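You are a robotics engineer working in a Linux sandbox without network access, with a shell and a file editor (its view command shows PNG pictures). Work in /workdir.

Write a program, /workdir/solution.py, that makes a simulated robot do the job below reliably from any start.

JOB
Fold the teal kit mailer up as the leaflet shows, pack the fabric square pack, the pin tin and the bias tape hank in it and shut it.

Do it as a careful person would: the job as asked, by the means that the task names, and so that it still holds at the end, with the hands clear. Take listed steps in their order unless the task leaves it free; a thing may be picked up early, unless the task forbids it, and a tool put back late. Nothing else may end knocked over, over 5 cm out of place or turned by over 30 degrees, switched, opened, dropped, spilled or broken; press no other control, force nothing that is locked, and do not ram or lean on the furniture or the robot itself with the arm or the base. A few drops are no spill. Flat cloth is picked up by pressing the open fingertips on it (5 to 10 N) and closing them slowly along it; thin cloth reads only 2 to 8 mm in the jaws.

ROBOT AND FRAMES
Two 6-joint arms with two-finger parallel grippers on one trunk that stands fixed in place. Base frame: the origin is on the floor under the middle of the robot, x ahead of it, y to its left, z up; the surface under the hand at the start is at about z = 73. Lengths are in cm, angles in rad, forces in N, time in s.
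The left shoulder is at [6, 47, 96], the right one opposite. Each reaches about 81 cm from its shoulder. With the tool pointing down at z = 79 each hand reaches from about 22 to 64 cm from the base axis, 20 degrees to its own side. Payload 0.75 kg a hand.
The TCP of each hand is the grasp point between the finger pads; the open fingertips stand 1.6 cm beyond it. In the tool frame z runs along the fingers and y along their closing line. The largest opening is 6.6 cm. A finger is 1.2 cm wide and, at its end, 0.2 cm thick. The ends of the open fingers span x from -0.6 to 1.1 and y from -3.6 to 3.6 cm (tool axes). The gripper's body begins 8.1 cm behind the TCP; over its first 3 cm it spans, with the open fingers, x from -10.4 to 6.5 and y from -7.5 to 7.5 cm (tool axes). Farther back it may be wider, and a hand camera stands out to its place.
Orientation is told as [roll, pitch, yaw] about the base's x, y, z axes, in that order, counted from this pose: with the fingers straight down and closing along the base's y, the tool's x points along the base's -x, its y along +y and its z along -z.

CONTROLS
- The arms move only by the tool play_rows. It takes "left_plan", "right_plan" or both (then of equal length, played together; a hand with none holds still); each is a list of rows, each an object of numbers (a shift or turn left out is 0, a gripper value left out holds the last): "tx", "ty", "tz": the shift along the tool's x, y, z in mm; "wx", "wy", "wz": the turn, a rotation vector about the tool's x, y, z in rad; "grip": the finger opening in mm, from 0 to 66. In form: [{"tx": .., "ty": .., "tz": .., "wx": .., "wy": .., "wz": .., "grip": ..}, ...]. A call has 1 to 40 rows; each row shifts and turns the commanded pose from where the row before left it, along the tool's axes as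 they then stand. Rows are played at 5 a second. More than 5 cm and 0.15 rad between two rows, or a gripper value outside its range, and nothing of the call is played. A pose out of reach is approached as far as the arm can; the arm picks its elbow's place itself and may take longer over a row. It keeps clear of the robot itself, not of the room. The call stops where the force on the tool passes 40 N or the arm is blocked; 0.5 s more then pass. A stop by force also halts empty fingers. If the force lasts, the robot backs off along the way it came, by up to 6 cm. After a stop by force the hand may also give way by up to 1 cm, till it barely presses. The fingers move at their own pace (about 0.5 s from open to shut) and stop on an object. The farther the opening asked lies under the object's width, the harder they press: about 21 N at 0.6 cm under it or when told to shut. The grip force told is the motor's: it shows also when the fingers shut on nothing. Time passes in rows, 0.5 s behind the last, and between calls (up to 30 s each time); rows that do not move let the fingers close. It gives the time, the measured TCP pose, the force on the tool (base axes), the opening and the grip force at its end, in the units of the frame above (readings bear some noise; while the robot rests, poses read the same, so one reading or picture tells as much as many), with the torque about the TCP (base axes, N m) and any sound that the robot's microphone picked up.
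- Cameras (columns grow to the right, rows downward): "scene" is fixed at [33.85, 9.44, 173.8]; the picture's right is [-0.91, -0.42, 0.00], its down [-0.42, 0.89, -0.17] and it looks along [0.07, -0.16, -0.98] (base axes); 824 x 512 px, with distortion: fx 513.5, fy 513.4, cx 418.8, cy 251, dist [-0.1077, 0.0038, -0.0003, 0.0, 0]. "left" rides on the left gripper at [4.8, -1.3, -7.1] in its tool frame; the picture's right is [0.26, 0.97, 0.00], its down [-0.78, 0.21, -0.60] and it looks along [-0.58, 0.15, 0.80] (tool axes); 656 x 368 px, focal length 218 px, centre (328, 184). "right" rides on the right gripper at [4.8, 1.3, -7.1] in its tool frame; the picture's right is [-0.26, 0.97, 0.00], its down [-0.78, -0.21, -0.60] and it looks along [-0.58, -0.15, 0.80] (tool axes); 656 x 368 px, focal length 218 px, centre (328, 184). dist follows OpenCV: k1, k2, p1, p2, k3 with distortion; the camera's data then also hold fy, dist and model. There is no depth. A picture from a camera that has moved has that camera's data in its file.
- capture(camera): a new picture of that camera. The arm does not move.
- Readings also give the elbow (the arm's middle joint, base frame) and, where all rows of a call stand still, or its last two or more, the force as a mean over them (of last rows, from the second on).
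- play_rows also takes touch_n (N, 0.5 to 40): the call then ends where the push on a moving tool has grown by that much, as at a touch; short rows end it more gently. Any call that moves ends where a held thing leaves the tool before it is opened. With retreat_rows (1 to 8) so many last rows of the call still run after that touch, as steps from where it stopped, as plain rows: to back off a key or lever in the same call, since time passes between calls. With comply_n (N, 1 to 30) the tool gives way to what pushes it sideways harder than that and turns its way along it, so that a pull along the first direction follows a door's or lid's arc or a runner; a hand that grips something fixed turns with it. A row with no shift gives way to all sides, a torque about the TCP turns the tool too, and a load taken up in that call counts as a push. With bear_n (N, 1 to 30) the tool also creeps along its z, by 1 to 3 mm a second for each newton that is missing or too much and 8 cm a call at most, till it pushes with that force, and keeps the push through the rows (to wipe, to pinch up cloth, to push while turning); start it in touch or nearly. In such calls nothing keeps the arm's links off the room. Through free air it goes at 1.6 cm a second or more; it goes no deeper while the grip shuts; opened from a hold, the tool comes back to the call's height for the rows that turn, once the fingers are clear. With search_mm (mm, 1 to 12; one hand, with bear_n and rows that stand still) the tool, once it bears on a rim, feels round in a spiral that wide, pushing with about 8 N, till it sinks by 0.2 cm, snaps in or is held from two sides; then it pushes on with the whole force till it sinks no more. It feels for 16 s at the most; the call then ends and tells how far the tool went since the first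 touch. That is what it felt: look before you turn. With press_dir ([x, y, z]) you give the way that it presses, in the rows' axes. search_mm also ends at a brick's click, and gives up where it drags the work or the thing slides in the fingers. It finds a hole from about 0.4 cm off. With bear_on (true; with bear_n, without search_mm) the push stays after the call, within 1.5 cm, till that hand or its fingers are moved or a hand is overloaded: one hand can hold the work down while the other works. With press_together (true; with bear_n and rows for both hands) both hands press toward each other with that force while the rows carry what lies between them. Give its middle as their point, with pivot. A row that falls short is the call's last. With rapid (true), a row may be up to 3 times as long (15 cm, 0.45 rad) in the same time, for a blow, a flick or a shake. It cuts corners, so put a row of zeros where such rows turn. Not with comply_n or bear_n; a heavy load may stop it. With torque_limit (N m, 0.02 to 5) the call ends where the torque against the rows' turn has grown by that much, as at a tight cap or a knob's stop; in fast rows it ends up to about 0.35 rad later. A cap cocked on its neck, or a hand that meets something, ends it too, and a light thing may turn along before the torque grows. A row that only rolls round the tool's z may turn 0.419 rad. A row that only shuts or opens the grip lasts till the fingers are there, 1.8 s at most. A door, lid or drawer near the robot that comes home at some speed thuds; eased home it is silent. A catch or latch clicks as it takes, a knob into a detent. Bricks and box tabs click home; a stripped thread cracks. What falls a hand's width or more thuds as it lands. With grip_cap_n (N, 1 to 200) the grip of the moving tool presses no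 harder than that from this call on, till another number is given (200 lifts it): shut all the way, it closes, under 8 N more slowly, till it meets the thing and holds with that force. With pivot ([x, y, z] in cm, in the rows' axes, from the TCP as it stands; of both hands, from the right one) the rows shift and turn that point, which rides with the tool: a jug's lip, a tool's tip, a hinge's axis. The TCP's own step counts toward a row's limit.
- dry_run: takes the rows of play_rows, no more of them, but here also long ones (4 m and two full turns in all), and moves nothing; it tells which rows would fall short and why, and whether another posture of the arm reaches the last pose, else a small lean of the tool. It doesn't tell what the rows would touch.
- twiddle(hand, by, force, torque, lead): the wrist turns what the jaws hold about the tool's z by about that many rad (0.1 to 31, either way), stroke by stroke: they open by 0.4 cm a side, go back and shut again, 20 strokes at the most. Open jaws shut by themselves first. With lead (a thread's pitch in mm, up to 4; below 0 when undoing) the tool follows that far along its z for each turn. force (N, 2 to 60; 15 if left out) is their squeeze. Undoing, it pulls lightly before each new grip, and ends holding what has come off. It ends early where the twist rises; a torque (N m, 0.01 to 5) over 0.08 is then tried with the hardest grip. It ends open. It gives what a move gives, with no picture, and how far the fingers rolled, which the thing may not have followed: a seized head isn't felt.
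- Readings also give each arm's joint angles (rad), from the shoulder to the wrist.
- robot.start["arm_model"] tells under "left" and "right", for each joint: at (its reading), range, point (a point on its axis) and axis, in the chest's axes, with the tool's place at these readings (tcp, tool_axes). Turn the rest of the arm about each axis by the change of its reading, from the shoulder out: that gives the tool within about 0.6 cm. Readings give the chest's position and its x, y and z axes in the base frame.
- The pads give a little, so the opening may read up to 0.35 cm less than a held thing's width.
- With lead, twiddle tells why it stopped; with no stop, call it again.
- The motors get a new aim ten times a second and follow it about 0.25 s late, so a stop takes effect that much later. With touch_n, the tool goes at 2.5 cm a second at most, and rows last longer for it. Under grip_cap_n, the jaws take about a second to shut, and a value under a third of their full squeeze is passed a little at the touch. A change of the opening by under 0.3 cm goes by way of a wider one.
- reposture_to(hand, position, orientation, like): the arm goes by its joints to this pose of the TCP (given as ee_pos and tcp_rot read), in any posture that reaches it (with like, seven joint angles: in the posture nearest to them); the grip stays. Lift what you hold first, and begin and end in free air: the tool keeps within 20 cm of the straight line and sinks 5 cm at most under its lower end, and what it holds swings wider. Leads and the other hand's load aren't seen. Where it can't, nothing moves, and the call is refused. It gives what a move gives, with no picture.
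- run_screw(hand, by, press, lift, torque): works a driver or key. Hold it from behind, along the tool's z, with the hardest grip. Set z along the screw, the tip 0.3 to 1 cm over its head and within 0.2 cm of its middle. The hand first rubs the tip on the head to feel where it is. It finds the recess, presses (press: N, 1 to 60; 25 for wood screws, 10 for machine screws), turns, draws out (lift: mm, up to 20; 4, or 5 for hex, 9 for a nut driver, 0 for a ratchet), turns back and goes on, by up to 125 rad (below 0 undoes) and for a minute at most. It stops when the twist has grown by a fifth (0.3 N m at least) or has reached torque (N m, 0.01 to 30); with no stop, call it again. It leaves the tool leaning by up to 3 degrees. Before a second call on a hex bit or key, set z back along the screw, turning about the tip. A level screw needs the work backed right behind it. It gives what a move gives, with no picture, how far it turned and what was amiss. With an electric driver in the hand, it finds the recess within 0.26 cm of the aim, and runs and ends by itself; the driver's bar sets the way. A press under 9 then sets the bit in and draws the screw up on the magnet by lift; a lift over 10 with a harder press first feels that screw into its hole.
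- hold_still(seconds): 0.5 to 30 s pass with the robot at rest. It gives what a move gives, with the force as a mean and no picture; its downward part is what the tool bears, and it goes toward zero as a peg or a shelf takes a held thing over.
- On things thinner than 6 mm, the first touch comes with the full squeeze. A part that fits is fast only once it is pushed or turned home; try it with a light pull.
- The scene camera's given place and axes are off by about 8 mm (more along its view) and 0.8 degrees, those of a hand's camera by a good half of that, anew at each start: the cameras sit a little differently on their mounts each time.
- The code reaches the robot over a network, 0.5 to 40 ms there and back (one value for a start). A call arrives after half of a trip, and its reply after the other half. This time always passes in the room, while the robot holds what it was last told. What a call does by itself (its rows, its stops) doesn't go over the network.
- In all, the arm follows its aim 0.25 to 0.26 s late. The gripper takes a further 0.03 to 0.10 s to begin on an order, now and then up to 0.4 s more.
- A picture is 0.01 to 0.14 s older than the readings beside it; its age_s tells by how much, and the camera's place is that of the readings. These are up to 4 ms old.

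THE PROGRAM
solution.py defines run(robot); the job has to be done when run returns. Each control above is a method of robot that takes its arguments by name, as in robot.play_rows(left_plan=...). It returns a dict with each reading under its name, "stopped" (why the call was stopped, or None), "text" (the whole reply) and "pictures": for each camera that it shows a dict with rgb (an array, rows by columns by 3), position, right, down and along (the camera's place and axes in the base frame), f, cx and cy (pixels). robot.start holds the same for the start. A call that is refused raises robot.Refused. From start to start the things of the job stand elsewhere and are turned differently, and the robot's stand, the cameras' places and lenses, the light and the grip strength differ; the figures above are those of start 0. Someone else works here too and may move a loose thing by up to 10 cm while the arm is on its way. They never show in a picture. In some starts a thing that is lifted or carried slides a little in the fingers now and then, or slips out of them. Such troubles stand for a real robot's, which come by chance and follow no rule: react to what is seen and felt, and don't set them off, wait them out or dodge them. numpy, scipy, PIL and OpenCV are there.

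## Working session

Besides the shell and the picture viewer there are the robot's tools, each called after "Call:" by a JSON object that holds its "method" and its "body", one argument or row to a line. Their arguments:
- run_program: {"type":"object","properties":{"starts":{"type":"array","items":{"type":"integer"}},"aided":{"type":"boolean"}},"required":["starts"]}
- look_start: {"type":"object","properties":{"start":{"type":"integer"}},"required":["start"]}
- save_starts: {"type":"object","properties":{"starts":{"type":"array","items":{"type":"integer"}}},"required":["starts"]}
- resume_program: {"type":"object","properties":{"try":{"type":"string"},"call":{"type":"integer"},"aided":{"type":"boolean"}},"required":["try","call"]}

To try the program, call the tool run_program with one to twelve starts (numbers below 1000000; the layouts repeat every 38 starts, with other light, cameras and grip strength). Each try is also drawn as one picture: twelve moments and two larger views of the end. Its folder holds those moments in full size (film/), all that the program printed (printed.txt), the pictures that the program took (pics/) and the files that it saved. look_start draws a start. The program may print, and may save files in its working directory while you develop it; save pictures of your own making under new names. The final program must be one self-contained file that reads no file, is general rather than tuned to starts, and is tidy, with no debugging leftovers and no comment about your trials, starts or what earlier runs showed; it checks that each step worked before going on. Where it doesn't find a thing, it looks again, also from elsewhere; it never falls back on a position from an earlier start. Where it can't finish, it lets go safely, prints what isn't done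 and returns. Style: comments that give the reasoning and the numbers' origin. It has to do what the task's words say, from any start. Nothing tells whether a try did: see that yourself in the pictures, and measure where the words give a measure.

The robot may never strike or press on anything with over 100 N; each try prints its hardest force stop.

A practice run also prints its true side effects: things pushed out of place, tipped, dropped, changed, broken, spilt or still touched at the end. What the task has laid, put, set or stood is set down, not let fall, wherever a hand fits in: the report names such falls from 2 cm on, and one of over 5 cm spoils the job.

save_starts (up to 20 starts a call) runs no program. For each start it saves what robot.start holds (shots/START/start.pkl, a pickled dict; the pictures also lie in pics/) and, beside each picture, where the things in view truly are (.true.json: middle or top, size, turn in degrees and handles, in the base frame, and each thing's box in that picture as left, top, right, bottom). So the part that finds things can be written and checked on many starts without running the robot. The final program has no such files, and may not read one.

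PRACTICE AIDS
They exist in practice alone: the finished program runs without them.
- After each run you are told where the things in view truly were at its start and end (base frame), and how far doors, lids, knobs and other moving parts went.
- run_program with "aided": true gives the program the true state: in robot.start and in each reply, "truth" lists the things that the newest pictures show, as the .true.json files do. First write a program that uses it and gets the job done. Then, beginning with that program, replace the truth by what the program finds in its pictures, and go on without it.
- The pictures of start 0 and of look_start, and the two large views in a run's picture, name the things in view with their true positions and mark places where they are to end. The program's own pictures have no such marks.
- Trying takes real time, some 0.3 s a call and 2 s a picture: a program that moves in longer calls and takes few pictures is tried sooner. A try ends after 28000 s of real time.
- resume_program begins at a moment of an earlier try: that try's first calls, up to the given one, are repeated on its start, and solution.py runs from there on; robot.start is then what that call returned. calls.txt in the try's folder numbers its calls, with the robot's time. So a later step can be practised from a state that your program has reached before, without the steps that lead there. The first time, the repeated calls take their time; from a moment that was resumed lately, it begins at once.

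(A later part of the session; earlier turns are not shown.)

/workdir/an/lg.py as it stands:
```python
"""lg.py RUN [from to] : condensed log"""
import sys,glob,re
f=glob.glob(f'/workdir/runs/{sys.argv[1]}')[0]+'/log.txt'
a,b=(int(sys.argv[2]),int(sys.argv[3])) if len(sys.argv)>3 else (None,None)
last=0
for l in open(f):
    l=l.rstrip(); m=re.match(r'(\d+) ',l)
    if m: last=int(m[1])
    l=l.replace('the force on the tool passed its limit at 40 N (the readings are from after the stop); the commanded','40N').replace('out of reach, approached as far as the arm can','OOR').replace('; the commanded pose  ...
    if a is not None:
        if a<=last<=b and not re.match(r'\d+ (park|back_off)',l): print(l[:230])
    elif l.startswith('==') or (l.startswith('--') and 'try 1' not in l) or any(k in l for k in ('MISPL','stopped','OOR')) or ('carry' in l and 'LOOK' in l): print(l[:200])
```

```bash
cd /workdir && python an/lg.py 082_start59 85 133 | cut -c1-200; python an/lg.py 082_start59 380 410 | cut -c1-220; cat src/j_shut.py
```

```text
85 lift:1277 LOOK s(0.82,0.00) r(0.95,0.01) ok 27.8,-3.2,2.3 err 0.3,-0.0,-0.7 [RI=36]
== lift the right wing panel call 85 t 199.2
-- try 1 call 85
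86 press_on:1088 r 0.0,-3.0,3.3 e 0.0,-0.0,-0.0 F 1,2,3 g6.21
87 press_on:1089 LOOK r(0.99,0.00) ok 27.8,-3.2,2.2 err 0.3,-0.0,-0.8
88 press_on:1090 r 0.1,-3.1,1.2 e 0.1,-0.1,-0.1 F -0,1,4 g6.21
89 press_on:1091 r 0.0,-3.0,0.4 e 0.0,-0.0,0.1 F 1,0,18 g6.14 |27.5,-3.1,3.0,0.0,0.0|
90 carry:1154 r -0.7,-13.1,0.4 e -0.3,0.3,0.1 F 1,5,-1 g6.22 |27.3,-12.3,7.0,0.0,0.0| RI=33
92 carry:1157 LOOK s(0.83,0.00) r(0.99,0.00) ok 27.5,-12.5,6.5 err 0.2,-0.2,-0.5
93 arrange:1190 r -0.3,-3.9,0.4 e -0.2,0.4,0.1 F 1,2,16 g6.18
94 let_go:1141 r -0.3,-4.0,6.3 e -0.2,0.3,0.0 F -1,-0,-5 g6.19
95 lift:1257 r 18.1,-8.4,2.3 e -0.1,-0.1,0.1 F -9,-4,2 g5.98
96 lift:1258 LOOK r(0.86,0.00) ok 27.4,-12.4,6.6 err 0.1,-0.1,-0.4
97 lift:1259 r 18.4,-8.4,1.3 e 0.1,-0.2,0.0 F -9,-4,4 g5.98
98 lift:1260 r 18.4,-8.4,0.7 e 0.0,-0.9,0.0 F -11,-10,12 g6.04
99 lift:1263 r 18.3,-8.3,0.4 e -0.0,-0.2,0.1 F -2,-3,21 g6.02
100 lift:1265 r 18.3,-8.5,0.4 e -0.0,-0.4,0.1 F 4,1,22 g5.55 |27.5,-12.4,6.0,0.1,0.0|
101 lift:1273 r 17.4,-7.9,-0.6 e -0.8,0.4,-1.0 F 7,9,2 g0.00 |27.2,-13.2,4.0,0.1,0.0|
102 lift:1276 r 17.8,-6.5,5.0 e -0.0,-0.1,0.1 F 0,-1,-6 g6.56 |27.6,-12.3,7.0,0.1,0.0|
104 lift:1277 LOOK s(0.81,0.00) r(0.83,0.00) ok 27.6,-12.3,6.3 err 0.0,-0.0,-0.7 [RW=1]
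-- try 2 call 104
105 lift:1257 r 18.1,-8.4,2.1 e -0.1,-0.1,-0.2 F 1,2,4 g5.98
106 lift:1258 LOOK r(0.86,0.00) ok 27.6,-12.3,6.2 err 0.0,-0.0,-0.8
107 lift:1259 r 18.4,-8.2,1.4 e 0.2,0.1,0.1 F -9,-4,4 g5.98
108 lift:1260 r 18.5,-8.1,0.8 e 0.1,-0.6,0.1 F -12,-11,11 g6.05
109 lift:1263 r 18.3,-8.1,0.4 e -0.0,-0.0,0.1 F 4,1,19 g5.98
110 lift:1265 r 18.3,-8.3,0.4 e -0.0,-0.2,0.1 F 1,-0,21 g5.44 |27.7,-12.5,6.0,0.1,0.0|
111 lift:1273 r 18.3,-8.6,0.4 e -0.0,-0.2,0.1 F 7,4,11 g5.06 RW=24
112 lift:1276 r 17.9,-6.6,5.1 e 0.1,-0.0,0.1 F 0,-1,-6 g6.59 |27.7,-12.3,6.0,0.1,0.0| RW=18
114 lift:1277 LOOK s(0.81,0.00) r(0.84,0.00) ok 27.8,-12.5,6.2 err 0.1,-0.2,0.2 [RW=17]
-- try 3 call 114
115 press_on:1088 r 0.0,-3.0,3.3 e 0.0,-0.0,-0.0 F 1,2,4 g6.15
116 press_on:1089 LOOK r(0.98,0.00) ok 27.9,-12.4,6.1 err 0.2,-0.1,0.1
117 press_on:1090 r -0.0,-3.0,1.3 e -0.0,0.0,0.0 F -3,-2,3 g6.15
118 press_on:1091 r 0.0,-3.0,0.4 e 0.0,0.0,0.1 F 1,3,19 g6.15
119 carry:1154 r -1.3,-3.0,0.3 e 0.3,-0.2,0.0 F 3,2,2 g6.23 |26.6,-12.5,6.0,0.0,0.0|
121 carry:1157 LOOK s(0.82,0.00) r(0.99,0.00) ok 26.7,-12.6,5.4 err 0.1,-0.1,-0.6
122 arrange:1190 r -0.0,-3.0,0.3 e 0.3,-0.1,0.0 F 3,3,18 g6.19
123 let_go:1141 r -0.1,-3.0,6.3 e 0.2,-0.1,-0.0 F -1,-1,-5 g6.19
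124 lift:1257 r 17.8,-8.4,3.8 e -0.2,0.2,-0.1 F 1,1,3 g5.59
125 lift:1258 LOOK r(0.86,0.00) ok 26.7,-12.6,5.6 err 0.1,-0.1,-0.4
126 lift:1259 r 18.3,-8.4,1.6 e 0.1,0.2,0.1 F -6,-2,5 g5.59
127 lift:1260 r 18.4,-7.7,0.8 e 0.1,-0.2,-0.0 F -10,-6,4 g5.59
128 lift:1263 r 18.3,-7.6,0.4 e 0.0,0.1,0.1 F 4,2,19 g5.58
129 lift:1265 r 18.3,-7.6,0.4 e 0.0,0.1,0.0 F 6,3,20 g5.40
130 lift:1273 r 18.3,-7.9,0.4 e -0.0,-0.1,0.1 F 6,3,11 g4.78 RW=33
131 lift:1276 r 17.9,-6.5,5.3 e 0.1,0.0,0.1 F 1,0,-6 g6.59 |26.5,-12.3,6.0,0.1,0.0| RW=28
133 lift:1277 LOOK s(0.82,0.00) r(0.85,0.00) ok 26.6,-12.4,6.0 err 0.1,-0.1,-0.0 [RW=27]
== lift the back wall call 133 t 300.3
-- try 1 call 133
380 crease:1454 l -0.0,8.1,7.7 e 0.4,0.4,-0.2 F -5,11,8 g0.00 H -0,1,12 LT=22 LI=47
381 crease:1458 r 5.7,-7.5,10.8 e 0.4,-0.3,0.0 F 10,0,4 g0.20 H -5,10,7 |42.8,-7.7,9.0,0.0,0.0| LT=20 L=4
382 crease:1459 l 0.1,7.5,7.2 e 0.5,0.1,-0.2 F -3,7,9 g0.00 H 11,1,5 LT=32 LI=57
383 crease:1459 l 0.0,7.2,6.7 e 0.4,0.1,-0.4 F -3,7,13 g0.00 H 10,-0,6 LT=67 LI=31
384 crease:1459 l 0.0,7.1,6.4 e 0.4,0.1,-0.3 F -3,11,18 g0.00 H 10,-0,6 LT=94 LI=18
386 crease:1461 l 1.6,12.5,7.3 e 0.1,0.2,-0.3 F 4,-6,-6 g0.00 H 6,-1,7 LT=55 LO=51 LBE=86 LFE=86 B=89
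387 crease:1463 LOOK l(0.92,0.03) ok 42.6,-7.7,7.6 err -0.2,0.0,-1.4 L:-2/4 LFE:82/86 LBE:81/86 [LO=53] [LT=57] [LI=17]
== lock the left wall call 387 t 1007.8
-- try 1 call 387
388 close:1471 r 6.9,-7.6,10.9 e 0.8,-0.4,0.2 F -4,-0,18 g0.20 |43.1,-7.5,7.0,0.1,0.0| L=-8
389 close:1473 l -2.9,11.6,11.0 e 0.3,-0.3,0.3 F -1,3,3 g5.68 H -3,0,18
390 close:1474 LOOK l(0.91,0.00) ok 43.6,-7.7,6.5 err 0.5,-0.3,-0.5 LFE:82/86 LBE:81/86
391 close:1477 l -2.6,8.8,7.6 e -0.0,0.2,-0.2 F -4,6,5 g5.68 H -3,-0,18 LT=74 LI=28 LO=58
392 close:1477 l -2.4,7.2,7.3 e 0.1,0.1,-0.0 F -5,8,5 g4.81 H -3,2,18 |43.2,-7.4,5.0,0.1,0.0| LT=70 LFE=88 LO=76 LBE=88
393 close:1477 l -2.5,5.8,6.3 e 0.1,0.3,-0.1 F -5,11,4 g4.49 H -2,0,18 LT=72 LFE=90 LO=90
394 close:1477 l -2.5,6.2,5.1 e 0.1,0.1,0.0 F -6,12,5 g3.54 H -1,-0,18 |43.1,-7.6,6.0,0.1,0.0| LT=86 LI=35
395 close:1477 l -2.3,6.8,4.0 e 0.1,-0.1,0.2 F -3,6,5 g2.65 H -0,-1,17 LT=98 LI=49
397 close:1478 r 5.8,-8.0,10.9 e 0.7,-0.8,0.2 F 12,1,1 g0.20 stopped in row 1 (left hand): the held thing left the tool |43.2,-8.0,5.0,0.0,0.0| LO=89 L=-4
398 close:1479 l -1.6,6.4,3.8 e 0.0,-0.4,1.3 F -6,13,5 g3.11 H 10,0,1 LI=45
399 close:1479 l -0.8,6.4,3.1 e 0.1,-0.6,1.5 F -9,16,5 g2.54 H 9,-0,-0 LI=57 LO=90
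400 close:1480 l -0.7,8.3,3.4 e 0.2,-0.8,2.0 F 2,-11,-0 g0.92 H 7,-3,3 |43.5,-8.4,5.0,0.1,0.0| LI=108 LT=72 L=-2 RI=99 F=88
401 close:1484 l -0.6,8.2,3.4 e 0.3,-0.2,2.0 F -11,23,27 g0.91 H 7,-1,1 LI=106 LT=75
402 close:1484 l -0.6,8.2,3.4 e 0.3,-0.3,2.0 F -11,24,27 g0.96 H 7,-1,1 LI=102 LT=78
403 close:1484 l -0.5,8.2,3.3 e 0.4,-0.4,1.9 F -10,22,26 g1.04 H 6,-2,1 heard: click, click |43.6,-8.6,5.0,0.0,0.0|
404 close:1488 l -1.7,8.8,9.6 e 0.2,-0.3,1.2 F 7,-16,-4 g3.98 H 4,-1,1 |43.1,-8.0,5.0,0.1,0.0| LT=80 LI=99
405 let_go:1141 r 5.7,-12.6,13.9 e 0.4,0.1,1.0 F 10,2,-7 g4.01 |43.0,-7.7,5.0,0.0,0.0|
407 close:1491 LOOK s(0.64,0.00) l(0.96,0.00) ok 43.5,-7.8,4.8 err 0.5,-0.1,-0.2 LFE:82/90 LBE:79/90 [LO=90] [LT=80] [LI=100]
== pack the fabric square pack call 407 t 1032.7
-- try 1 call 407
# ---------------------------------------------------------------- shutting the lid

HALF_DOWN = 45  # at this angle of the lid its wings are inside the side walls, and the tuck flap is still free
AJAR = 22       # where it springs back to from there


def over_wing(rig, side, wing, lid, grip=SHUT, back=0.):
    """A wing pinched from its far edge. As it turns in, the hand leans, so that the two hands' rails stay apart."""
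    s, folds = SIDES[side], {'lid': lid, f'{side} wing': wing}
    lean = np.interp(wing, (50, 95), (0, 10))
    point, axes = spot(rig, f'{side} wing', (19, s * 11.6, -max(grip - 1, 0) / 2), folds)
    local = turn(Y, lean) @ turn(Z, s * 20) @ np.array([[0, 0, -1.], [s, 0, 0], [0, -s, 0]])
    return drawn_back(Way(point, axes @ local, grip, finger(s, max(grip, CARD + 2 * sind(lean)))), back)


def beside_tuck(rig, lid, tuck, grip=SHUT, out=0.):
    """The tuck flap pinched from the right."""
    point, axes = spot(rig, 'tuck', (26.7, -6.4 - out, CARD / 2), {'lid': lid, 'tuck': tuck})
    return Way(point, axes @ turn(Z, -10) @ np.array([[1., 0, 0], [0, 0, 1], [0, -1, 0]]), grip)


def astride(rig, lid, tuck, depth, room):
    """One fingertip this deep down the tuck flap's outer face, the other with this much room over the lid."""
    folds, grip = {'lid': lid, 'tuck': tuck}, 5.4
    front, axes = spot(rig, 'tuck', (23.05 + depth, -1, 0), folds)
    rear = np.array([spot(rig, 'lid', (u, -1, -room), folds)[0] for u in np.arange(16, 23, .1)]) - front
    rear = rear[np.abs(np.linalg.norm(rear, axis=1) - grip).argmin()]
    lean = max(18, np.degrees(np.arctan2(rear[2], rear[0])))
    return Way(front, attitude(90, -lean, -8), grip, finger(1, grip),
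               np.interp(tuck, (50, 90), (0, 3)) * axes[:, 2] - 3 * (room == 0) * Z)


def on_top(rig, lid, lean, press=0, gap=0):
    """The rear fingertip on the middle of the lid."""
    return Way(spot(rig, 'lid', (17.8, -1, -gap), {'lid': lid})[0], attitude(90, -lean, -8), WIDE, finger(-1, WIDE), -press * Z)


def turn_wings_in(rig):
    """Each hand turns a wing in, and both bring the lid half down. It springs back to about 20 degrees.
    By then the side walls have caught the wings' slanting edges, and they steer them from there on."""
    def both(*rows):
        rig.play({side: [over_wing(rig, side, *row) for row in rows] for side in SIDES}, step=1.2)

    angle = rig.tracker.angle
    tuck_ways = (beside_tuck(rig, AJAR, 0, 3, 8), beside_tuck(rig, 58, 0), beside_tuck(rig, HALF_DOWN, 97),
                 astride(rig, 47, 53, 4.3, .7), astride(rig, 50, 108, 3.8, .3), astride(rig, 71, 103, 3, 0), on_top(rig, 90, -6))
    wing_rows = ((0, 0, 4, 3), (45, 0), (94, 0), (92, HALF_DOWN), (82, AJAR, 2.2, 5))
    if angle('lid') < 12:  # any lower, the lid is in the way of a hand that takes the front wall
        arrange(rig, [('left', hold_way(rig, 'left', 'rim')), *(('right', way) for way in tuck_ways),
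                      *((side, over_wing(rig, side, *row)) for side in SIDES for row in wing_rows)])
    release(rig)
    for side in SIDES:
        rig.reach(side, over_wing(rig, side, angle(f'{side} wing'), angle('lid'), 4, 6), make_room=side == 'left')
        rig.look(side)
    lid, wings = angle('lid'), {side: angle(f'{side} wing') for side in SIDES}
    rig.play({side: [over_wing(rig, side, wings[side], lid, *row) for row in ((4, 5), (4,), (2,), (), ())]
              for side in SIDES}, step=1.2)
    for side in SIDES:
        check_pinch(rig, side, 'wing')
    both(*((wing, lid) for wing in between(max(wings.values()) + 10, 94, 12)))
    foresee(rig, {'lid': AJAR, 'left wing': 81, 'right wing': 81}, {'lid': 6, 'left wing': 55, 'right wing': 55})
    for lid in between(lid, HALF_DOWN, 10)[1:]:
        both((94 if lid < HALF_DOWN else 92, lid))
    rig.wait(15)
    both((90, 35), (87, AJAR + 3), *[(84, AJAR + 2, 2.2)] * 6)
    both((82, AJAR + 2, 2.2, 5))
    rig.look('scene', *SIDES, slip=1.5)  # the wings spring out against the fingers, which may make the mailer jump


def bend_tuck(rig):
    """Pinch the tuck flap from the side, set the lid's crease so that the lid stays half down, and overbend the flap."""
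    angle, way = rig.tracker.angle, partial(beside_tuck, rig)
    rig.park('right')
    hold(rig, {'left': 'rim'})
    rig.reach('right', way(angle('lid'), angle('tuck'), 3, 10), way(angle('lid'), angle('tuck'), 3, 4))
    rig.outcomes = [{'tuck': angle('tuck') + knock} for knock in (0, 20, 40)]  # only this side view would show a knock
    rig.look('right')
    lid, tuck = angle('lid'), angle('tuck')
    rig.move('right', way(lid, tuck, 3, 2), free=True)
    rig.move('right', *(way(lid, tuck, grip) for grip in (3, 1.5, SHUT, SHUT, SHUT)), step=1.2)
    check_pinch(rig, 'right', 'tuck flap')
    rig.tracker.expect({'left wing': 89, 'right wing': 89}, 3)
    foresee(rig, {'lid': 47, 'tuck': 54})
    rig.move('right', *(way(lid, tuck) for lid in between(lid, 58, 5)), step=1)  # beyond 58 degrees it would stay too low
    rig.wait(5)
    rig.move('right', *(way(lid, max(tuck, least)) for lid, least in ((53, 12), (48, 25), (46, 40), (45, 55))), step=1.2)
    rig.move('right', *(way(HALF_DOWN, bent) for bent in (70, 85, 97)), step=1.2)
    rig.wait(5)
    rig.move('right', way(46, 80), way(47, 56), *[way(47, 52, 1.5)] * 5, way(47, 52, 1.5, 4), way(47, 52, 4.5, 11),
             step=1.2, free=True)
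    rig.look('right')


def tuck_in(rig):
    """Astride the lid's edge, one fingertip folds the tuck flap under while the other steers the lid down behind
    the front wall. Then that fingertip presses the lid home, where the flap's friction keeps it."""
    angle, way = rig.tracker.angle, partial(astride, rig)
    hold(rig, {'left': 'rim'})
    if angle('lid') < 64:
        start = drawn_back(way(angle('lid'), angle('tuck'), 4.3, .7), 3)
        rig.travel('right', shifted(start, 0, -18, 2), start)
        rig.look('right')
        lid, tuck = angle('lid'), angle('tuck')
        foresee(rig, {'lid': 70, 'tuck': 99}, {'lid': 70, 'tuck': 35})
        rig.creep('right', [way(*row) for row in (
            (lid, tuck, 4.3, .7), (lid, max(tuck, 66), 4.3, .7), (lid + 1, 80, 4.2, .7), (lid + 2, 94, 4, .6),
            (lid + 3, 108, 3.8, .3), (max(56, lid + 4), 109, 3.5, 0), (max(61, lid + 5), 108, 3.3, 0),
            (66, 106, 3.1, 0), (71, 103, 3, 0))])
    else:
        rig.reach('right', on_top(rig, angle('lid'), 15, gap=3))
    rig.outcomes = [{'lid': 90, 'tuck': 88}, {'lid': 76, 'tuck': 98}, {'lid': 74, 'tuck': 30}, {'lid': 50, 'tuck': 55}]
    rig.creep('right', [on_top(rig, *row) for row in ((71, 15, 3), (73, 5, 3), (78, -3, 3), (84, -6, 4), (90, -6, 6), (90, -6, 12))])
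    rig.wait(10)
    felt = 90 - np.degrees((rig.where('right', finger(-1, WIDE), meant=False)[0][2] - 6.6) / 5.8)
    rig.move('right', on_top(rig, 90, -6, gap=4), Way((-7, -12, 16), attitude(70, 0, -25), WIDE), free=True)
    rig.look('scene', 'right', 'left')
    # The pictures show whether the lid has sprung up again. Its last 10 degrees the fingertip's height tells better.
    if angle('lid') > 79:
        rig.tracker.expect({'lid': felt}, 2)


def shut(rig):
    angle = rig.tracker.angle
    if min(angle('left wing'), angle('right wing')) < 70 and angle('lid') < 30:
        turn_wings_in(rig)
    elif angle('tuck') < 45:
        bend_tuck(rig)
    else:
        tuck_in(rig)
```

```bash
cd /workdir && cat src/i_pack.py; grep -n "def overreach" -A22 src/*.py
```

```text
# ---------------------------------------------------------------- packing

TABLE_MIDDLE, TABLE_HALF = vec(45, -12, TABLE_Z), (38, 62)  # the part of the room that is searched
FLOOR = .35      # the tray's floor and the mailer's base lie about this high over the table
GRASP = .3       # how far over that floor the fingertips take an item: low, as the items are only 1.6 cm high


@dataclass
class Item:
    name: str
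    colour: str
    size: tuple          # length, width and height
    level: float         # the height at which its colour shows: the tin's sides are red too
    place: tuple = None  # x, y and yaw of its length, as last seen
    packed: bool = False
    span: tuple = None   # once it is packed, from where to where it lies across the mailer

    def spot(self, tracker, view, frame, half, cell):
        """The patch of its colour that is most like it in size: how far off that is, and x, y and yaw in the frame."""
        found = [(np.inf, None)]
        for points in tracker.patches(view, view.masks[self.colour], frame, half, cell, .6 * self.size[0] - 1):
            if len(points) * cell ** 2 > 3:  # the hank's two blue ends together cover 12 cm2
                middle, (a, b), yaw = cv2.minAreaRect(np.float32(points))
                miss = abs(max(a, b) - self.size[0]) + abs(min(a, b) - self.size[1])
                found.append((miss, vec(*middle, yaw + 90 * (a < b))))
        return min(found, key=lambda k: k[0])

    def see(self, rig, view, tolerance=1.6):
        """Look for it in a picture: near its last place if that is a hand's picture, else all over the table."""
        near = view.name in SIDES and self.place is not None
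        middle, half = (vec(*self.place[:2], TABLE_Z), (16, 16)) if near else (TABLE_MIDDLE, TABLE_HALF)
        miss, place = self.spot(rig.tracker, view, (middle + (FLOOR + self.level) * Z, np.eye(3)), half, .1 if near else .15)
        if miss < tolerance:
            self.place = place + (*middle[:2], 0)
            rig.things[self.name] = Block.around(self.corners(), 0, 0, 2.1, loose=True)
        return miss < tolerance

    def corners(self):
        half = vec(*self.size[:2], 0) / 2
        return put(self.place[None], half * [(1, 1, 0), (1, -1, 0), (-1, -1, 0), (-1, 1, 0)])[0]

    def check_packed(self, rig):
        """It counts as packed with its middle well inside the walls, which stand at u = 5.5 and v = 8.4."""
        origin, basis = rig.tracker.frame()
        u, v, _ = ((self.corners() - origin) @ basis).T
        self.packed, self.span = abs(u.mean()) < 4 and abs(v.mean()) < 7, (v.min(), v.max())
        if self.packed:
            del rig.things[self.name]


def find(rig, item):
    for number, view in enumerate(rig.lookouts()):
        if item.see(rig, view, 1.6 + .5 * number):  # one that is half hidden, or lies on its side, does in the end
            return
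        item.place = None
    raise Setback(f'the {item.name} is not to be seen')


def map_room(rig, view, items):
    """Mark what else stands on the table, from a picture of the scene camera."""
    tracker, frame = rig.tracker, (TABLE_MIDDLE, np.eye(3))
    if all([item.see(rig, view) for item in items if not item.packed]) and not any(item.packed for item in items):
        # The tray is of clear plastic and hardly shows. Its rim runs 2.6 cm outside the items.
        rig.things['tray'] = Block.around(np.vstack([item.corners() for item in items]), 2.6, 0, 1.3, loose=True)
    yellow = tracker.patches(view, view.masks['yellow'], frame, TABLE_HALF, .4, .4)
    for number, points in enumerate(points for points in yellow if len(points) * .4 ** 2 > 80):
        rig.things[f'envelope {number}'] = Block.around(points + TABLE_MIDDLE[:2], .3, 0, 3.6, loose=True)  # with its flap
    # Teal that lies wholly beyond the blank is printed on the leaflet, from 5 cm over its foot on. It leans far back.
    placed = tracker.placed()
    teal = [np.c_[points, np.zeros(len(points))] + TABLE_MIDDLE
            for points in tracker.patches(view, view.votes > 0, frame, TABLE_HALF, .4, .4)]
    printed = [points for points in teal if len(points) > 60 and points[:, 0].min() > tracker.pose()[0] + 20
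               and panel_distances(placed, points).min() > 3]
    if printed and 'leaflet' not in rig.things:
        (x, right, _), left = np.vstack(printed).min(0), np.vstack(printed)[:, 1].max()
        for name, foot, height in (('leaflet', x - 5, 4), ('leaflet top', x + 2, 16)):
            rig.things[name] = Block((foot + 20, (left + right) / 2, TABLE_Z), (20, (left - right) / 2 + 6, height))


def choose_grasp(rig, item, sides):
    """The hand and waypoint (base frame) that take an item across its width, and the hand's lean along it.
    In the mailer the hand must lean about 16 degrees toward its mount, so it best takes the item that way too.
    Leaning across lifts one fingertip, so little of that is allowed. The right hand spares sliding the mailer."""
    opening, options = min(OPEN, item.size[1] + 1.9), []
    quarters = range(0, 360, 90 if item.size[0] == item.size[1] else 180)
    blocks, placed = [block for name, block in rig.things.items() if name != item.name], rig.tracker.placed()
    for side, quarter, lean, across in product(sides, quarters, range(1, 37, 5), range(-10, 11, 5)):
        axes = turn(Z, item.place[2] + quarter) @ attitude(0, lean, across)
        way = Way((*item.place[:2], TABLE_Z + FLOOR + GRASP + .35 * opening * sind(abs(across))), axes, opening)
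        body = arm_spheres(side, way.tcp(), axes, opening)
        body = body[body[:, 5] == 0]
        lack = max(overreach(side, way.tcp(), axes).max() + .5, (body[:, 3] - clearance(blocks, body[:, :3])).max() + 1, 0)
        hindered = max((body[:, 3] + 1 - panel_distances(placed, body[:, :3])).max(), 0)
        options.append((lack + .2 * hindered + .02 * abs(lean - 16) + .05 * abs(across) + .7 * (side == 'left'), side, way, lean))
    return min(options, key=lambda option: option[0])[1:]


def slot_way(item, items, lean):
    """Where to set an item down, and how far to the right of that to lower it, clear of its neighbour.
    The items go side by side from the left, a finger's thickness apart, and leave 1 cm along the walls for the
    wings. The camera is toward the lid. Near a side wall the hand leans to the middle, as the fingers thicken."""
    half = item.size[1] / 2
    limit = 7.1 - half
    places = np.arange(limit, -limit - .05, -.1)
    costs = -.1 * places
    for low, high in (other.span for other in items if other.packed):
        costs += np.maximum(np.minimum(places - low, high - places) + half + .5, 0)
    v = places[costs.argmin()]
    across = np.interp(v, (-limit, 2 - limit, limit - 2, limit), (-14, 0, 0, 14))
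    axes = turn(Z, 180) @ attitude(0, np.clip(lean, 12, 22), across)
    return Way((.8, v, CARD + GRASP + .1 + half * sind(abs(across))), axes, SHUT), np.clip(v + limit + .3, 0, .9)


def pick(rig, side, item, way, lean):
    """Take an item, aiming by the hand's own camera. Returns the grasp that was used and its lean."""
    for _ in range(4):
        rig.reach(side, rig.local(drawn_back(way, 6)))
        before = item.place
        if not item.see(rig, rig.view(side), 2.5):
            raise Setback(f'the {item.name} is not where it was')
        _, way, lean = choose_grasp(rig, item, [side])
        if np.linalg.norm((item.place - before)[:2]) < 1.2 and rig.wrist_turn(side, rig.local(way))[1] < .3:
            break
    rig.move(side, drawn_back(way, 4), drawn_back(way, 2.2), frame=BASE, step=1.5, free=True)
    rig.move(side, way, frame=BASE, step=.7)
    rig.move(side, *[way.but(grip=SHUT)] * 4, frame=BASE)
    if not 1 < rig.width(side) < item.size[1] + .8:
        raise Setback(f'the {side} hand has no hold of the {item.name}')
    del rig.things[item.name]
    rig.arms[side].load = item.size[0] / 2
    return way, lean


def slid(rig, side, item, lean):
    """The item's middle in the tool's frame. It may have slid along the pads."""
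    tcp, axes = rig.arms[side].pose()
    basis = axes @ attitude(0, lean).T
    miss, place = item.spot(rig.tracker, rig.view(side), (tcp + axes @ TIP + (item.level - GRASP) * basis[:, 2], basis), (7, 5), .08)
    return TIP + (axes.T @ basis[:, 0] * place[0] if miss < 1.5 else 0)


def pack(rig, item, items):
    """Carry one item from wherever it lies into the mailer and set it down on the base."""
    release(rig)
    find(rig, item)
    item.check_packed(rig)
    if item.packed:
        return
    side, way, lean = choose_grasp(rig, item, SIDES)
    body = arm_spheres(side, way.tcp(), way.axes, way.grip)[:-3]
    down = slot_way(item, items, lean)[0]
    arrange(rig, [(side, down), (side, shifted(down, 0, 0, 9))], blocks=[Block.around(body, 3, 5, 30)])
    release(rig)
    way, lean = pick(rig, side, item, way, lean)
    arm, width = rig.arms[side], rig.width(side)

    def check_held():
        if rig.width(side) < width - 1:
            raise Setback(f'the {item.name} has slipped out')

    try:
        rig.move(side, shifted(way.but(grip=SHUT), 0, 0, 6), frame=BASE, step=1.5, free=True)
        check_held()
        # Round the lid, whose wings stand out to v = 13.6, and in over the walls, which are 6.75 high.
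        (down, aside), (u, v, _) = slot_way(item, items, lean), rig.where(side)[0]
        via = [vec(along, np.sign(v) * out, 10) for along, out in ((14, 22), (4, 23), (-2, 17)) if along < u]
        rig.reach(side, shifted(down, -.8, -aside, 9), via=via)
        check_held()
        rig.look(side)
        down = down.but(at=slid(rig, side, item, lean))
        rig.move(side, shifted(down, 0, -aside, 7.5), shifted(down, 0, -aside, 2.2), step=1.2, free=True)
        rig.move(side, shifted(down, 0, -aside, .4), shifted(down, 0, 0, .2), down.but(push=-2 * Z), step=.5)
    except Setback:
        if rig.width(side) > width - 1:  # still held: put it back
            rig.reach(side, rig.local(shifted(way.but(grip=SHUT), 0, 0, 6)))
            rig.move(side, way.but(grip=SHUT), frame=BASE, step=1)
        raise
    finally:
        arm.load = 0.
    loose = down.but(grip=width + .8)  # barely open, not to shove the neighbour
    rig.move(side, *[loose] * 4, drawn_back(loose, 2), shifted(loose, -.8, -.25 * down.point[1], 9), step=1, free=True)
    item.place = vec(*(arm.pose()[0][:2]), 0)
    if item.see(rig, rig.view(side), 2.5):
        item.check_packed(rig)


src/a_geom.py:126:def overreach(side, tcp, axes):
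src/a_geom.py-127-    """By how much each joint (in 0.1 rad) and the arm's span (cm) pass their limits; below 0 there is room."""
src/a_geom.py-128-    q = inverse(side, tcp, axes)
src/a_geom.py-129-    stretch = np.linalg.norm(tcp - HAND * axes[..., 2] - shoulder(side), axis=-1, keepdims=True) - LONGEST_SPAN
src/a_geom.py-130-    return np.concatenate([10 * (JOINT_RESERVE - np.minimum(q - JOINT_LOW, JOINT_HIGH - q)), stretch], -1)
src/a_geom.py-131-
src/a_geom.py-132-
```

```bash
cd /workdir && for f in runs/07[5-9]*/log.txt runs/08*/log.txt; do grep -B2 -A4 "left the tool" $f | cut -c1-170 | sed "s|^|$(echo $f | cut -d/ -f2) |"; done | head -150; cat an/d1.txt an/d2.txt | wc -l
```

```text
080_start0 332 close:1356 r -2.4,-5.9,6.5 e 0.2,-0.5,0.0 F -3,-4,-4 g4.33 H -2,2,16 RFE=91 RI=26 RO=90 RBE=98 
080_start0 333 close:1356 r -2.3,-6.2,5.3 e 0.3,-0.2,0.2 F -6,-3,5 g3.54 H -1,2,18 |37.1,-17.0,10.0,0.1,0.0| RT=75 RFE=89 RI=49 RBE=93 
080_start0 335 close:1356 r -1.9,-7.0,4.2 e 0.5,-0.2,0.3 F 4,0,1 g2.79 H -3,4,13 stopped in row 2 (right hand): the held thing left the tool; the commanded pose is now the measured 
080_start0 336 close:1357 l 6.1,7.8,10.6 e 1.0,0.6,-0.1 F 8,-7,-1 g0.23 |37.0,-16.8,12.0,0.1,0.0| RT=76 RI=71 RO=88 RBE=89 L=2 
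080_start0 337 close:1358 r -0.7,-6.7,3.4 e 0.9,0.1,0.8 F -4,-3,4 g2.89 H 7,-6,-2 RT=83 B=84 
080_start0 338 close:1358 r 0.0,-6.8,2.4 e 0.9,0.2,0.7 F -3,-1,4 g2.98 H 7,-8,-1 RI=72 RT=86 
080_start0 339 close:1359 r 0.1,-8.8,2.4 e 1.0,0.3,1.0 F 1,2,11 g0.90 H 6,-6,-0 RI=110 RO=90 RT=70 
080_start12 492 lower_lid:1638 l -6.2,2.7,11.8 e 0.0,0.0,0.0 F -1,-3,2 g0.24 
080_start12 493 back_off:1745 l -6.2,2.6,11.8 e 0.0,0.0,0.1 F -1,-7,-5 g0.24 
080_start12 495 let_go:1049 l -11.6,3.3,14.8 e 0.1,-0.3,0.8 F 0,-10,-6 g4.02 stopped in row 3 (right hand): the held thing left the tool; the commanded pose is now the measured one |
080_start12 496 back_off:1745 r -6.3,-13.3,12.2 e 0.1,-0.0,0.2 F 1,1,-3 g1.23 
080_start12 497 let_go:1049 r -10.9,-14.9,15.9 e 0.1,-0.1,0.4 F 2,7,-5 g3.99 RW=73 
080_start12 498 park:892 l -7.1,46.7,22.8 e -0.4,-0.1,-0.2 F 1,-1,4 g6.60 B=91 
080_start12 499 park:892 r -8.4,-39.0,22.9 e -0.2,0.2,-0.1 F 1,1,3 g6.60 
080_start33 443 tuck_in:1684 r -5.2,-0.8,8.5 e -0.0,0.2,0.3 F -2,0,9 g5.45 H -2,3,23 T=104 L=58 
080_start33 444 tuck_in:1684 r -5.3,-0.8,7.7 e 0.1,0.2,0.2 F -2,-1,11 g5.43 H -1,4,23 L=64 
080_start33 446 tuck_in:1684 r -5.5,-0.8,6.9 e 0.1,0.2,0.3 F -0,3,2 g5.43 H 5,2,14 stopped in row 1 (right hand): the held thing left the tool; the commanded pose is now the measured
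080_start33 447 tuck_in:1691 r -0.0,-0.9,8.7 e 0.1,0.1,0.4 F -2,-9,0 g6.21 H 0,2,17 
080_start33 448 tuck_in:1691 r -0.0,-0.9,8.6 e 0.2,0.1,0.5 F -4,-11,1 g6.21 H -0,2,16 
080_start33 449 tuck_in:1691 r 0.1,-0.7,8.6 e 0.4,0.3,1.0 F -5,-11,8 g6.22 H 0,2,17 
080_start33 450 tuck_in:1691 r -0.0,-0.8,8.1 e 0.4,0.2,1.1 F -5,-12,9 g6.19 H -0,3,16 LW=89 L=76 T=100 
081_start0 455 tuck_in:1731 r -4.5,-0.9,10.5 e -0.2,0.1,-0.2 F -10,-9,2 g5.48 H -1,2,17 T=105 
081_start0 456 tuck_in:1731 r -5.1,-1.1,8.5 e -0.2,-0.1,-0.5 F -1,-1,4 g5.50 H 1,3,18 L=56 
081_start0 458 tuck_in:1731 r -5.1,-1.0,8.4 e -0.1,-0.0,0.1 F -1,1,2 g5.44 H 2,-1,12 stopped in row 1 (right hand): the held thing left the tool; the commanded pose is now the measu
081_start0 459 tuck_in:1731 r -5.0,-0.9,8.3 e 0.3,0.1,0.7 F -1,1,6 g5.41 H 1,1,12 T=106 
081_start0 461 tuck_in:1731 r -4.9,-0.7,7.9 e 0.5,0.2,1.1 F -1,-1,7 g5.51 H 1,-0,8 stopped in row 1 (right hand): the held thing left the tool; the commanded pose is now the measure
081_start0 462 tuck_in:1738 r 0.5,-0.9,9.4 e 0.5,0.1,1.0 F -6,-7,4 g6.21 H 1,-0,8 
081_start0 463 tuck_in:1738 r 0.6,-0.8,9.5 e 0.7,0.3,1.2 F -5,-7,5 g6.20 H 0,0,6 
081_start0 464 tuck_in:1738 r 0.7,-0.7,9.3 e 0.9,0.3,1.5 F -5,-7,8 g6.23 H 1,-1,2 
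081_start0 465 tuck_in:1738 r 0.3,-0.7,8.3 e 0.6,0.3,1.2 F -5,-6,6 g6.23 H 1,-0,2 L=73 T=102 
081_start13 249 close:1424 r -2.5,-5.7,6.6 e 0.1,-0.3,0.2 F -1,-4,-5 g4.52 H -3,2,17 RT=71 RI=27 RFE=90 RO=90 RBE=90 
081_start13 250 close:1424 r -2.4,-6.0,5.3 e 0.2,0.1,0.2 F -6,-4,4 g3.61 H -1,3,17 |36.8,-16.8,1.0,0.1,0.0| RT=81 RI=42 B=83 
081_start13 252 close:1424 r -2.2,-7.0,4.3 e 0.2,-0.2,0.5 F -3,-4,7 g2.76 H 10,-8,8 stopped in row 3 (right hand): the held thing left the tool; the commanded pose is now the measure
081_start13 253 close:1425 l 6.1,7.9,10.7 e 1.0,0.7,0.0 F 11,-8,-1 g0.23 RT=87 RI=60 L=-1 B=86 
081_start13 254 close:1426 r -0.9,-6.7,3.2 e 0.7,0.1,0.7 F -4,-5,2 g2.72 H 10,-6,-0 RO=90 RT=95 
081_start13 255 close:1426 r -0.0,-6.6,2.4 e 0.9,0.4,0.8 F -3,-4,3 g3.11 H 8,-6,-1 
081_start13 256 close:1427 r -0.1,-8.5,2.4 e 0.8,0.6,1.0 F -1,3,13 g2.11 H 8,-5,-0 RI=79 RT=87 
081_start13 --
081_start13 347 pick:1567 l 9.1,22.0,0.7 e 0.0,0.0,0.1 F 3,-1,3 g5.90 
081_start13 348 pick:1568 l 9.1,22.0,0.7 e -0.0,-0.0,0.1 F 3,-0,4 g3.91 
081_start13 349 pack:1604 l 9.1,21.9,7.0 e 0.0,0.0,0.0 F -7,3,-0 g0.01 stopped in row 4 (left hand): the held thing left the tool; the commanded pose is now the measured one PT<47.9,
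081_start13 350 back_off:1798 l 9.2,21.8,7.2 e 0.1,-0.1,0.2 F 4,-2,-5 g0.01 
081_start13 351 let_go:1118 l 10.9,22.6,14.0 e 0.4,-0.1,1.3 F 2,-1,-5 g4.00 
081_start13 352 back_off:1798 r -3.7,-38.3,22.7 e 0.1,-0.0,0.1 F 0,-1,-4 g6.61 
081_start13 353 let_go:1118 r -3.6,-38.4,29.0 e 0.1,-0.1,0.4 F -0,1,-4 g6.61 
081_start13 --
081_start13 442 tuck_in:1731 r -4.9,-1.0,8.2 e 0.1,0.0,-0.2 F -0,2,9 g5.52 H 1,0,2 BTH<38.1,-11.1,74.1,-6.0,0.0> L=58 
081_start13 443 tuck_in:1731 r -5.1,-0.9,7.6 e 0.2,0.1,-0.0 F -0,-1,9 g5.52 H 2,-0,2 PT<38.7,-5.1,74.1,-6.0,0.0> T=107 L=64 
081_start13 445 tuck_in:1731 r -5.3,-0.9,6.8 e 0.2,0.1,-0.1 F 3,6,0 g5.42 H 2,-1,-2 stopped in row 1 (right hand): the held thing left the tool; the commanded pose is now the measure
081_start13 446 tuck_in:1738 r -0.1,-0.9,8.6 e -0.1,0.1,0.2 F -5,-7,1 g6.22 H 3,-1,-4 |37.0,-5.2,-1.0,0.0,0.0| PT<38.4,-5.0,74.1,-6.0,0.0> 
081_start13 447 tuck_in:1738 r 0.1,-0.9,8.8 e 0.1,0.1,0.6 F -6,-8,1 g6.22 H 4,-2,-3 
081_start13 448 tuck_in:1738 r -0.1,-0.8,8.4 e 0.1,0.2,0.6 F -6,-8,2 g6.19 H 3,-1,-4 
081_start13 449 tuck_in:1738 r -0.1,-0.8,8.0 e 0.2,0.2,0.8 F -6,-8,6 g6.18 H 3,-1,-3 L=77 T=101 
081_start2 305 close:1424 r -2.6,-5.6,6.5 e 0.0,-0.1,0.1 F -3,-2,-0 g4.55 H -3,3,17 RFE=90 RO=90 RBE=90 
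081_start2 306 close:1424 r -2.5,-6.0,5.1 e 0.1,0.1,0.0 F -6,-4,4 g3.54 H -4,5,16 |36.6,-20.6,2.0,0.1,0.0| RT=87 RI=36 B=84 
081_start2 308 close:1424 r -1.8,-6.7,4.3 e 0.6,0.1,0.5 F 1,0,7 g2.76 H -1,3,9 stopped in row 4 (right hand): the held thing left the tool; the commanded pose is now the measured on
081_start2 309 close:1425 l 6.0,7.7,10.4 e 0.9,0.5,-0.2 F 10,-12,-4 g0.17 |36.5,-20.5,5.0,0.0,0.0| RT=94 RI=50 RO=89 L=-2 B=86 
081_start2 310 close:1426 r -1.1,-6.4,3.1 e 0.5,0.5,0.6 F -5,-4,5 g2.90 H 10,-10,-3 RI=56 RT=97 
081_start2 311 close:1426 r -0.4,-6.5,2.3 e 0.5,0.5,0.7 F -5,-4,6 g3.03 H 10,-10,-4 RI=62 
081_start2 312 close:1427 r -0.1,-8.6,2.3 e 0.8,0.4,0.9 F -0,2,10 g0.87 H 9,-9,-3 |36.7,-20.4,5.0,0.0,0.0| RI=108 RO=90 RT=72 
081_start30 39 lift:1220 r -0.1,15.7,0.6 e -0.0,0.0,0.2 F 0,2,22 g6.28 |35.2,-29.7,-21.0,0.0,0.0| 
081_start30 40 lift:1222 r -0.0,15.9,0.5 e -0.0,0.2,0.2 F -0,1,20 g5.82 
081_start30 42 lift:1227 r -0.6,14.8,-0.6 e -0.5,-1.1,-1.1 F -1,-4,6 g0.00 stopped in row 32 (right hand): the held thing left the tool; the commanded pose is now the measured one |3
081_start30 43 lift:1230 r -0.4,13.9,5.8 e 0.3,0.1,1.1 F 5,9,-6 g6.62 |35.4,-29.8,-20.0,0.1,0.0| 
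081_start30 45 lift:1231 LOOK s(0.77,0.01) r(0.93,0.00) ok 35.0,-29.2,-20.5 err -0.4,0.6,-0.5 [LI=17] 
081_start30 -- try 2 call 45
081_start30 46 lift:1217 r -0.4,16.9,4.1 e 0.0,0.1,0.0 F -4,-12,3 g6.21 
081_start33 497 tuck_in:1731 r -4.8,-0.9,8.5 e 0.1,0.1,0.0 F -0,2,7 g5.47 H 0,3,15 L=57 
081_start33 498 tuck_in:1731 r -5.0,-0.8,8.0 e 0.1,0.2,0.2 F -1,1,9 g5.47 H -0,3,14 T=105 L=62 
081_start33 500 tuck_in:1731 r -5.1,-0.8,7.2 e 0.2,0.2,0.2 F 2,6,2 g5.41 H 1,3,7 stopped in row 1 (right hand): the held thing left the tool; the commanded pose is now the measured o
081_start33 501 tuck_in:1738 r 0.2,-1.0,8.9 e 0.1,0.1,0.4 F -7,-8,2 g6.17 H 3,2,7 
081_start33 502 tuck_in:1738 r 0.2,-0.9,8.8 e 0.1,0.1,0.5 F -6,-9,2 g6.17 H 1,3,7 
081_start33 503 tuck_in:1738 r 0.3,-0.7,8.8 e 0.4,0.3,1.0 F -8,-9,6 g6.16 H 1,2,8 
081_start33 504 tuck_in:1738 r 0.1,-0.8,8.1 e 0.2,0.2,0.9 F -7,-8,4 g6.17 H 2,2,7 L=77 T=100 
082_start59 394 close:1477 l -2.5,6.2,5.1 e 0.1,0.1,0.0 F -6,12,5 g3.54 H -1,-0,18 |43.1,-7.6,6.0,0.1,0.0| LT=86 LI=35 
082_start59 395 close:1477 l -2.3,6.8,4.0 e 0.1,-0.1,0.2 F -3,6,5 g2.65 H -0,-1,17 LT=98 LI=49 
082_start59 397 close:1478 r 5.8,-8.0,10.9 e 0.7,-0.8,0.2 F 12,1,1 g0.20 stopped in row 1 (left hand): the held thing left the tool; the commanded pose is now the measured one |43.2,
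082_start59 398 close:1479 l -1.6,6.4,3.8 e 0.0,-0.4,1.3 F -6,13,5 g3.11 H 10,0,1 LI=45 
082_start59 399 close:1479 l -0.8,6.4,3.1 e 0.1,-0.6,1.5 F -9,16,5 g2.54 H 9,-0,-0 LI=57 LO=90 
082_start59 400 close:1480 l -0.7,8.3,3.4 e 0.2,-0.8,2.0 F 2,-11,-0 g0.92 H 7,-3,3 |43.5,-8.4,5.0,0.1,0.0| LI=108 LT=72 L=-2 RI=99 F=88 
082_start59 401 close:1484 l -0.6,8.2,3.4 e 0.3,-0.2,2.0 F -11,23,27 g0.91 H 7,-1,1 LI=106 LT=75 
082_start68 280 close:1477 r -2.4,-6.1,5.1 e 0.2,-0.0,0.0 F -5,-3,1 g3.58 H -1,2,17 |33.8,-23.3,3.0,0.1,0.0| RT=75 RI=52 RO=88 L=-3 B=82 
082_start68 281 close:1477 r -2.4,-6.7,3.9 e 0.0,0.2,0.1 F 2,-0,5 g2.82 H -2,3,16 RT=79 RI=69 
082_start68 283 close:1478 l 6.2,7.6,10.4 e 1.1,0.4,-0.3 F 9,-10,-2 g0.18 stopped in row 3 (right hand): the held thing left the tool; the commanded pose is now the measured one |33.
082_start68 284 close:1479 r -1.2,-6.6,3.0 e 0.4,0.2,0.4 F -5,-4,5 g2.83 H 9,-9,-2 RI=72 RT=83 
082_start68 285 close:1479 r -0.4,-6.6,2.1 e 0.5,0.4,0.5 F -4,-3,5 g2.97 H 7,-8,-2 RI=75 
082_start68 286 close:1480 r -0.2,-8.6,2.2 e 0.7,0.5,0.8 F -2,0,12 g0.88 H 10,-11,-2 |33.9,-22.9,5.0,0.0,0.0| RI=110 RO=90 RT=70 L=-0 F=87 B=85 
082_start68 287 close:1484 r -0.2,-8.6,2.2 e 0.7,0.0,0.8 F -2,-6,22 g0.88 H 9,-10,-0 RI=108 RT=72 
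0grep: runs/07[5-9]*/log.txt: No such file or directory
```

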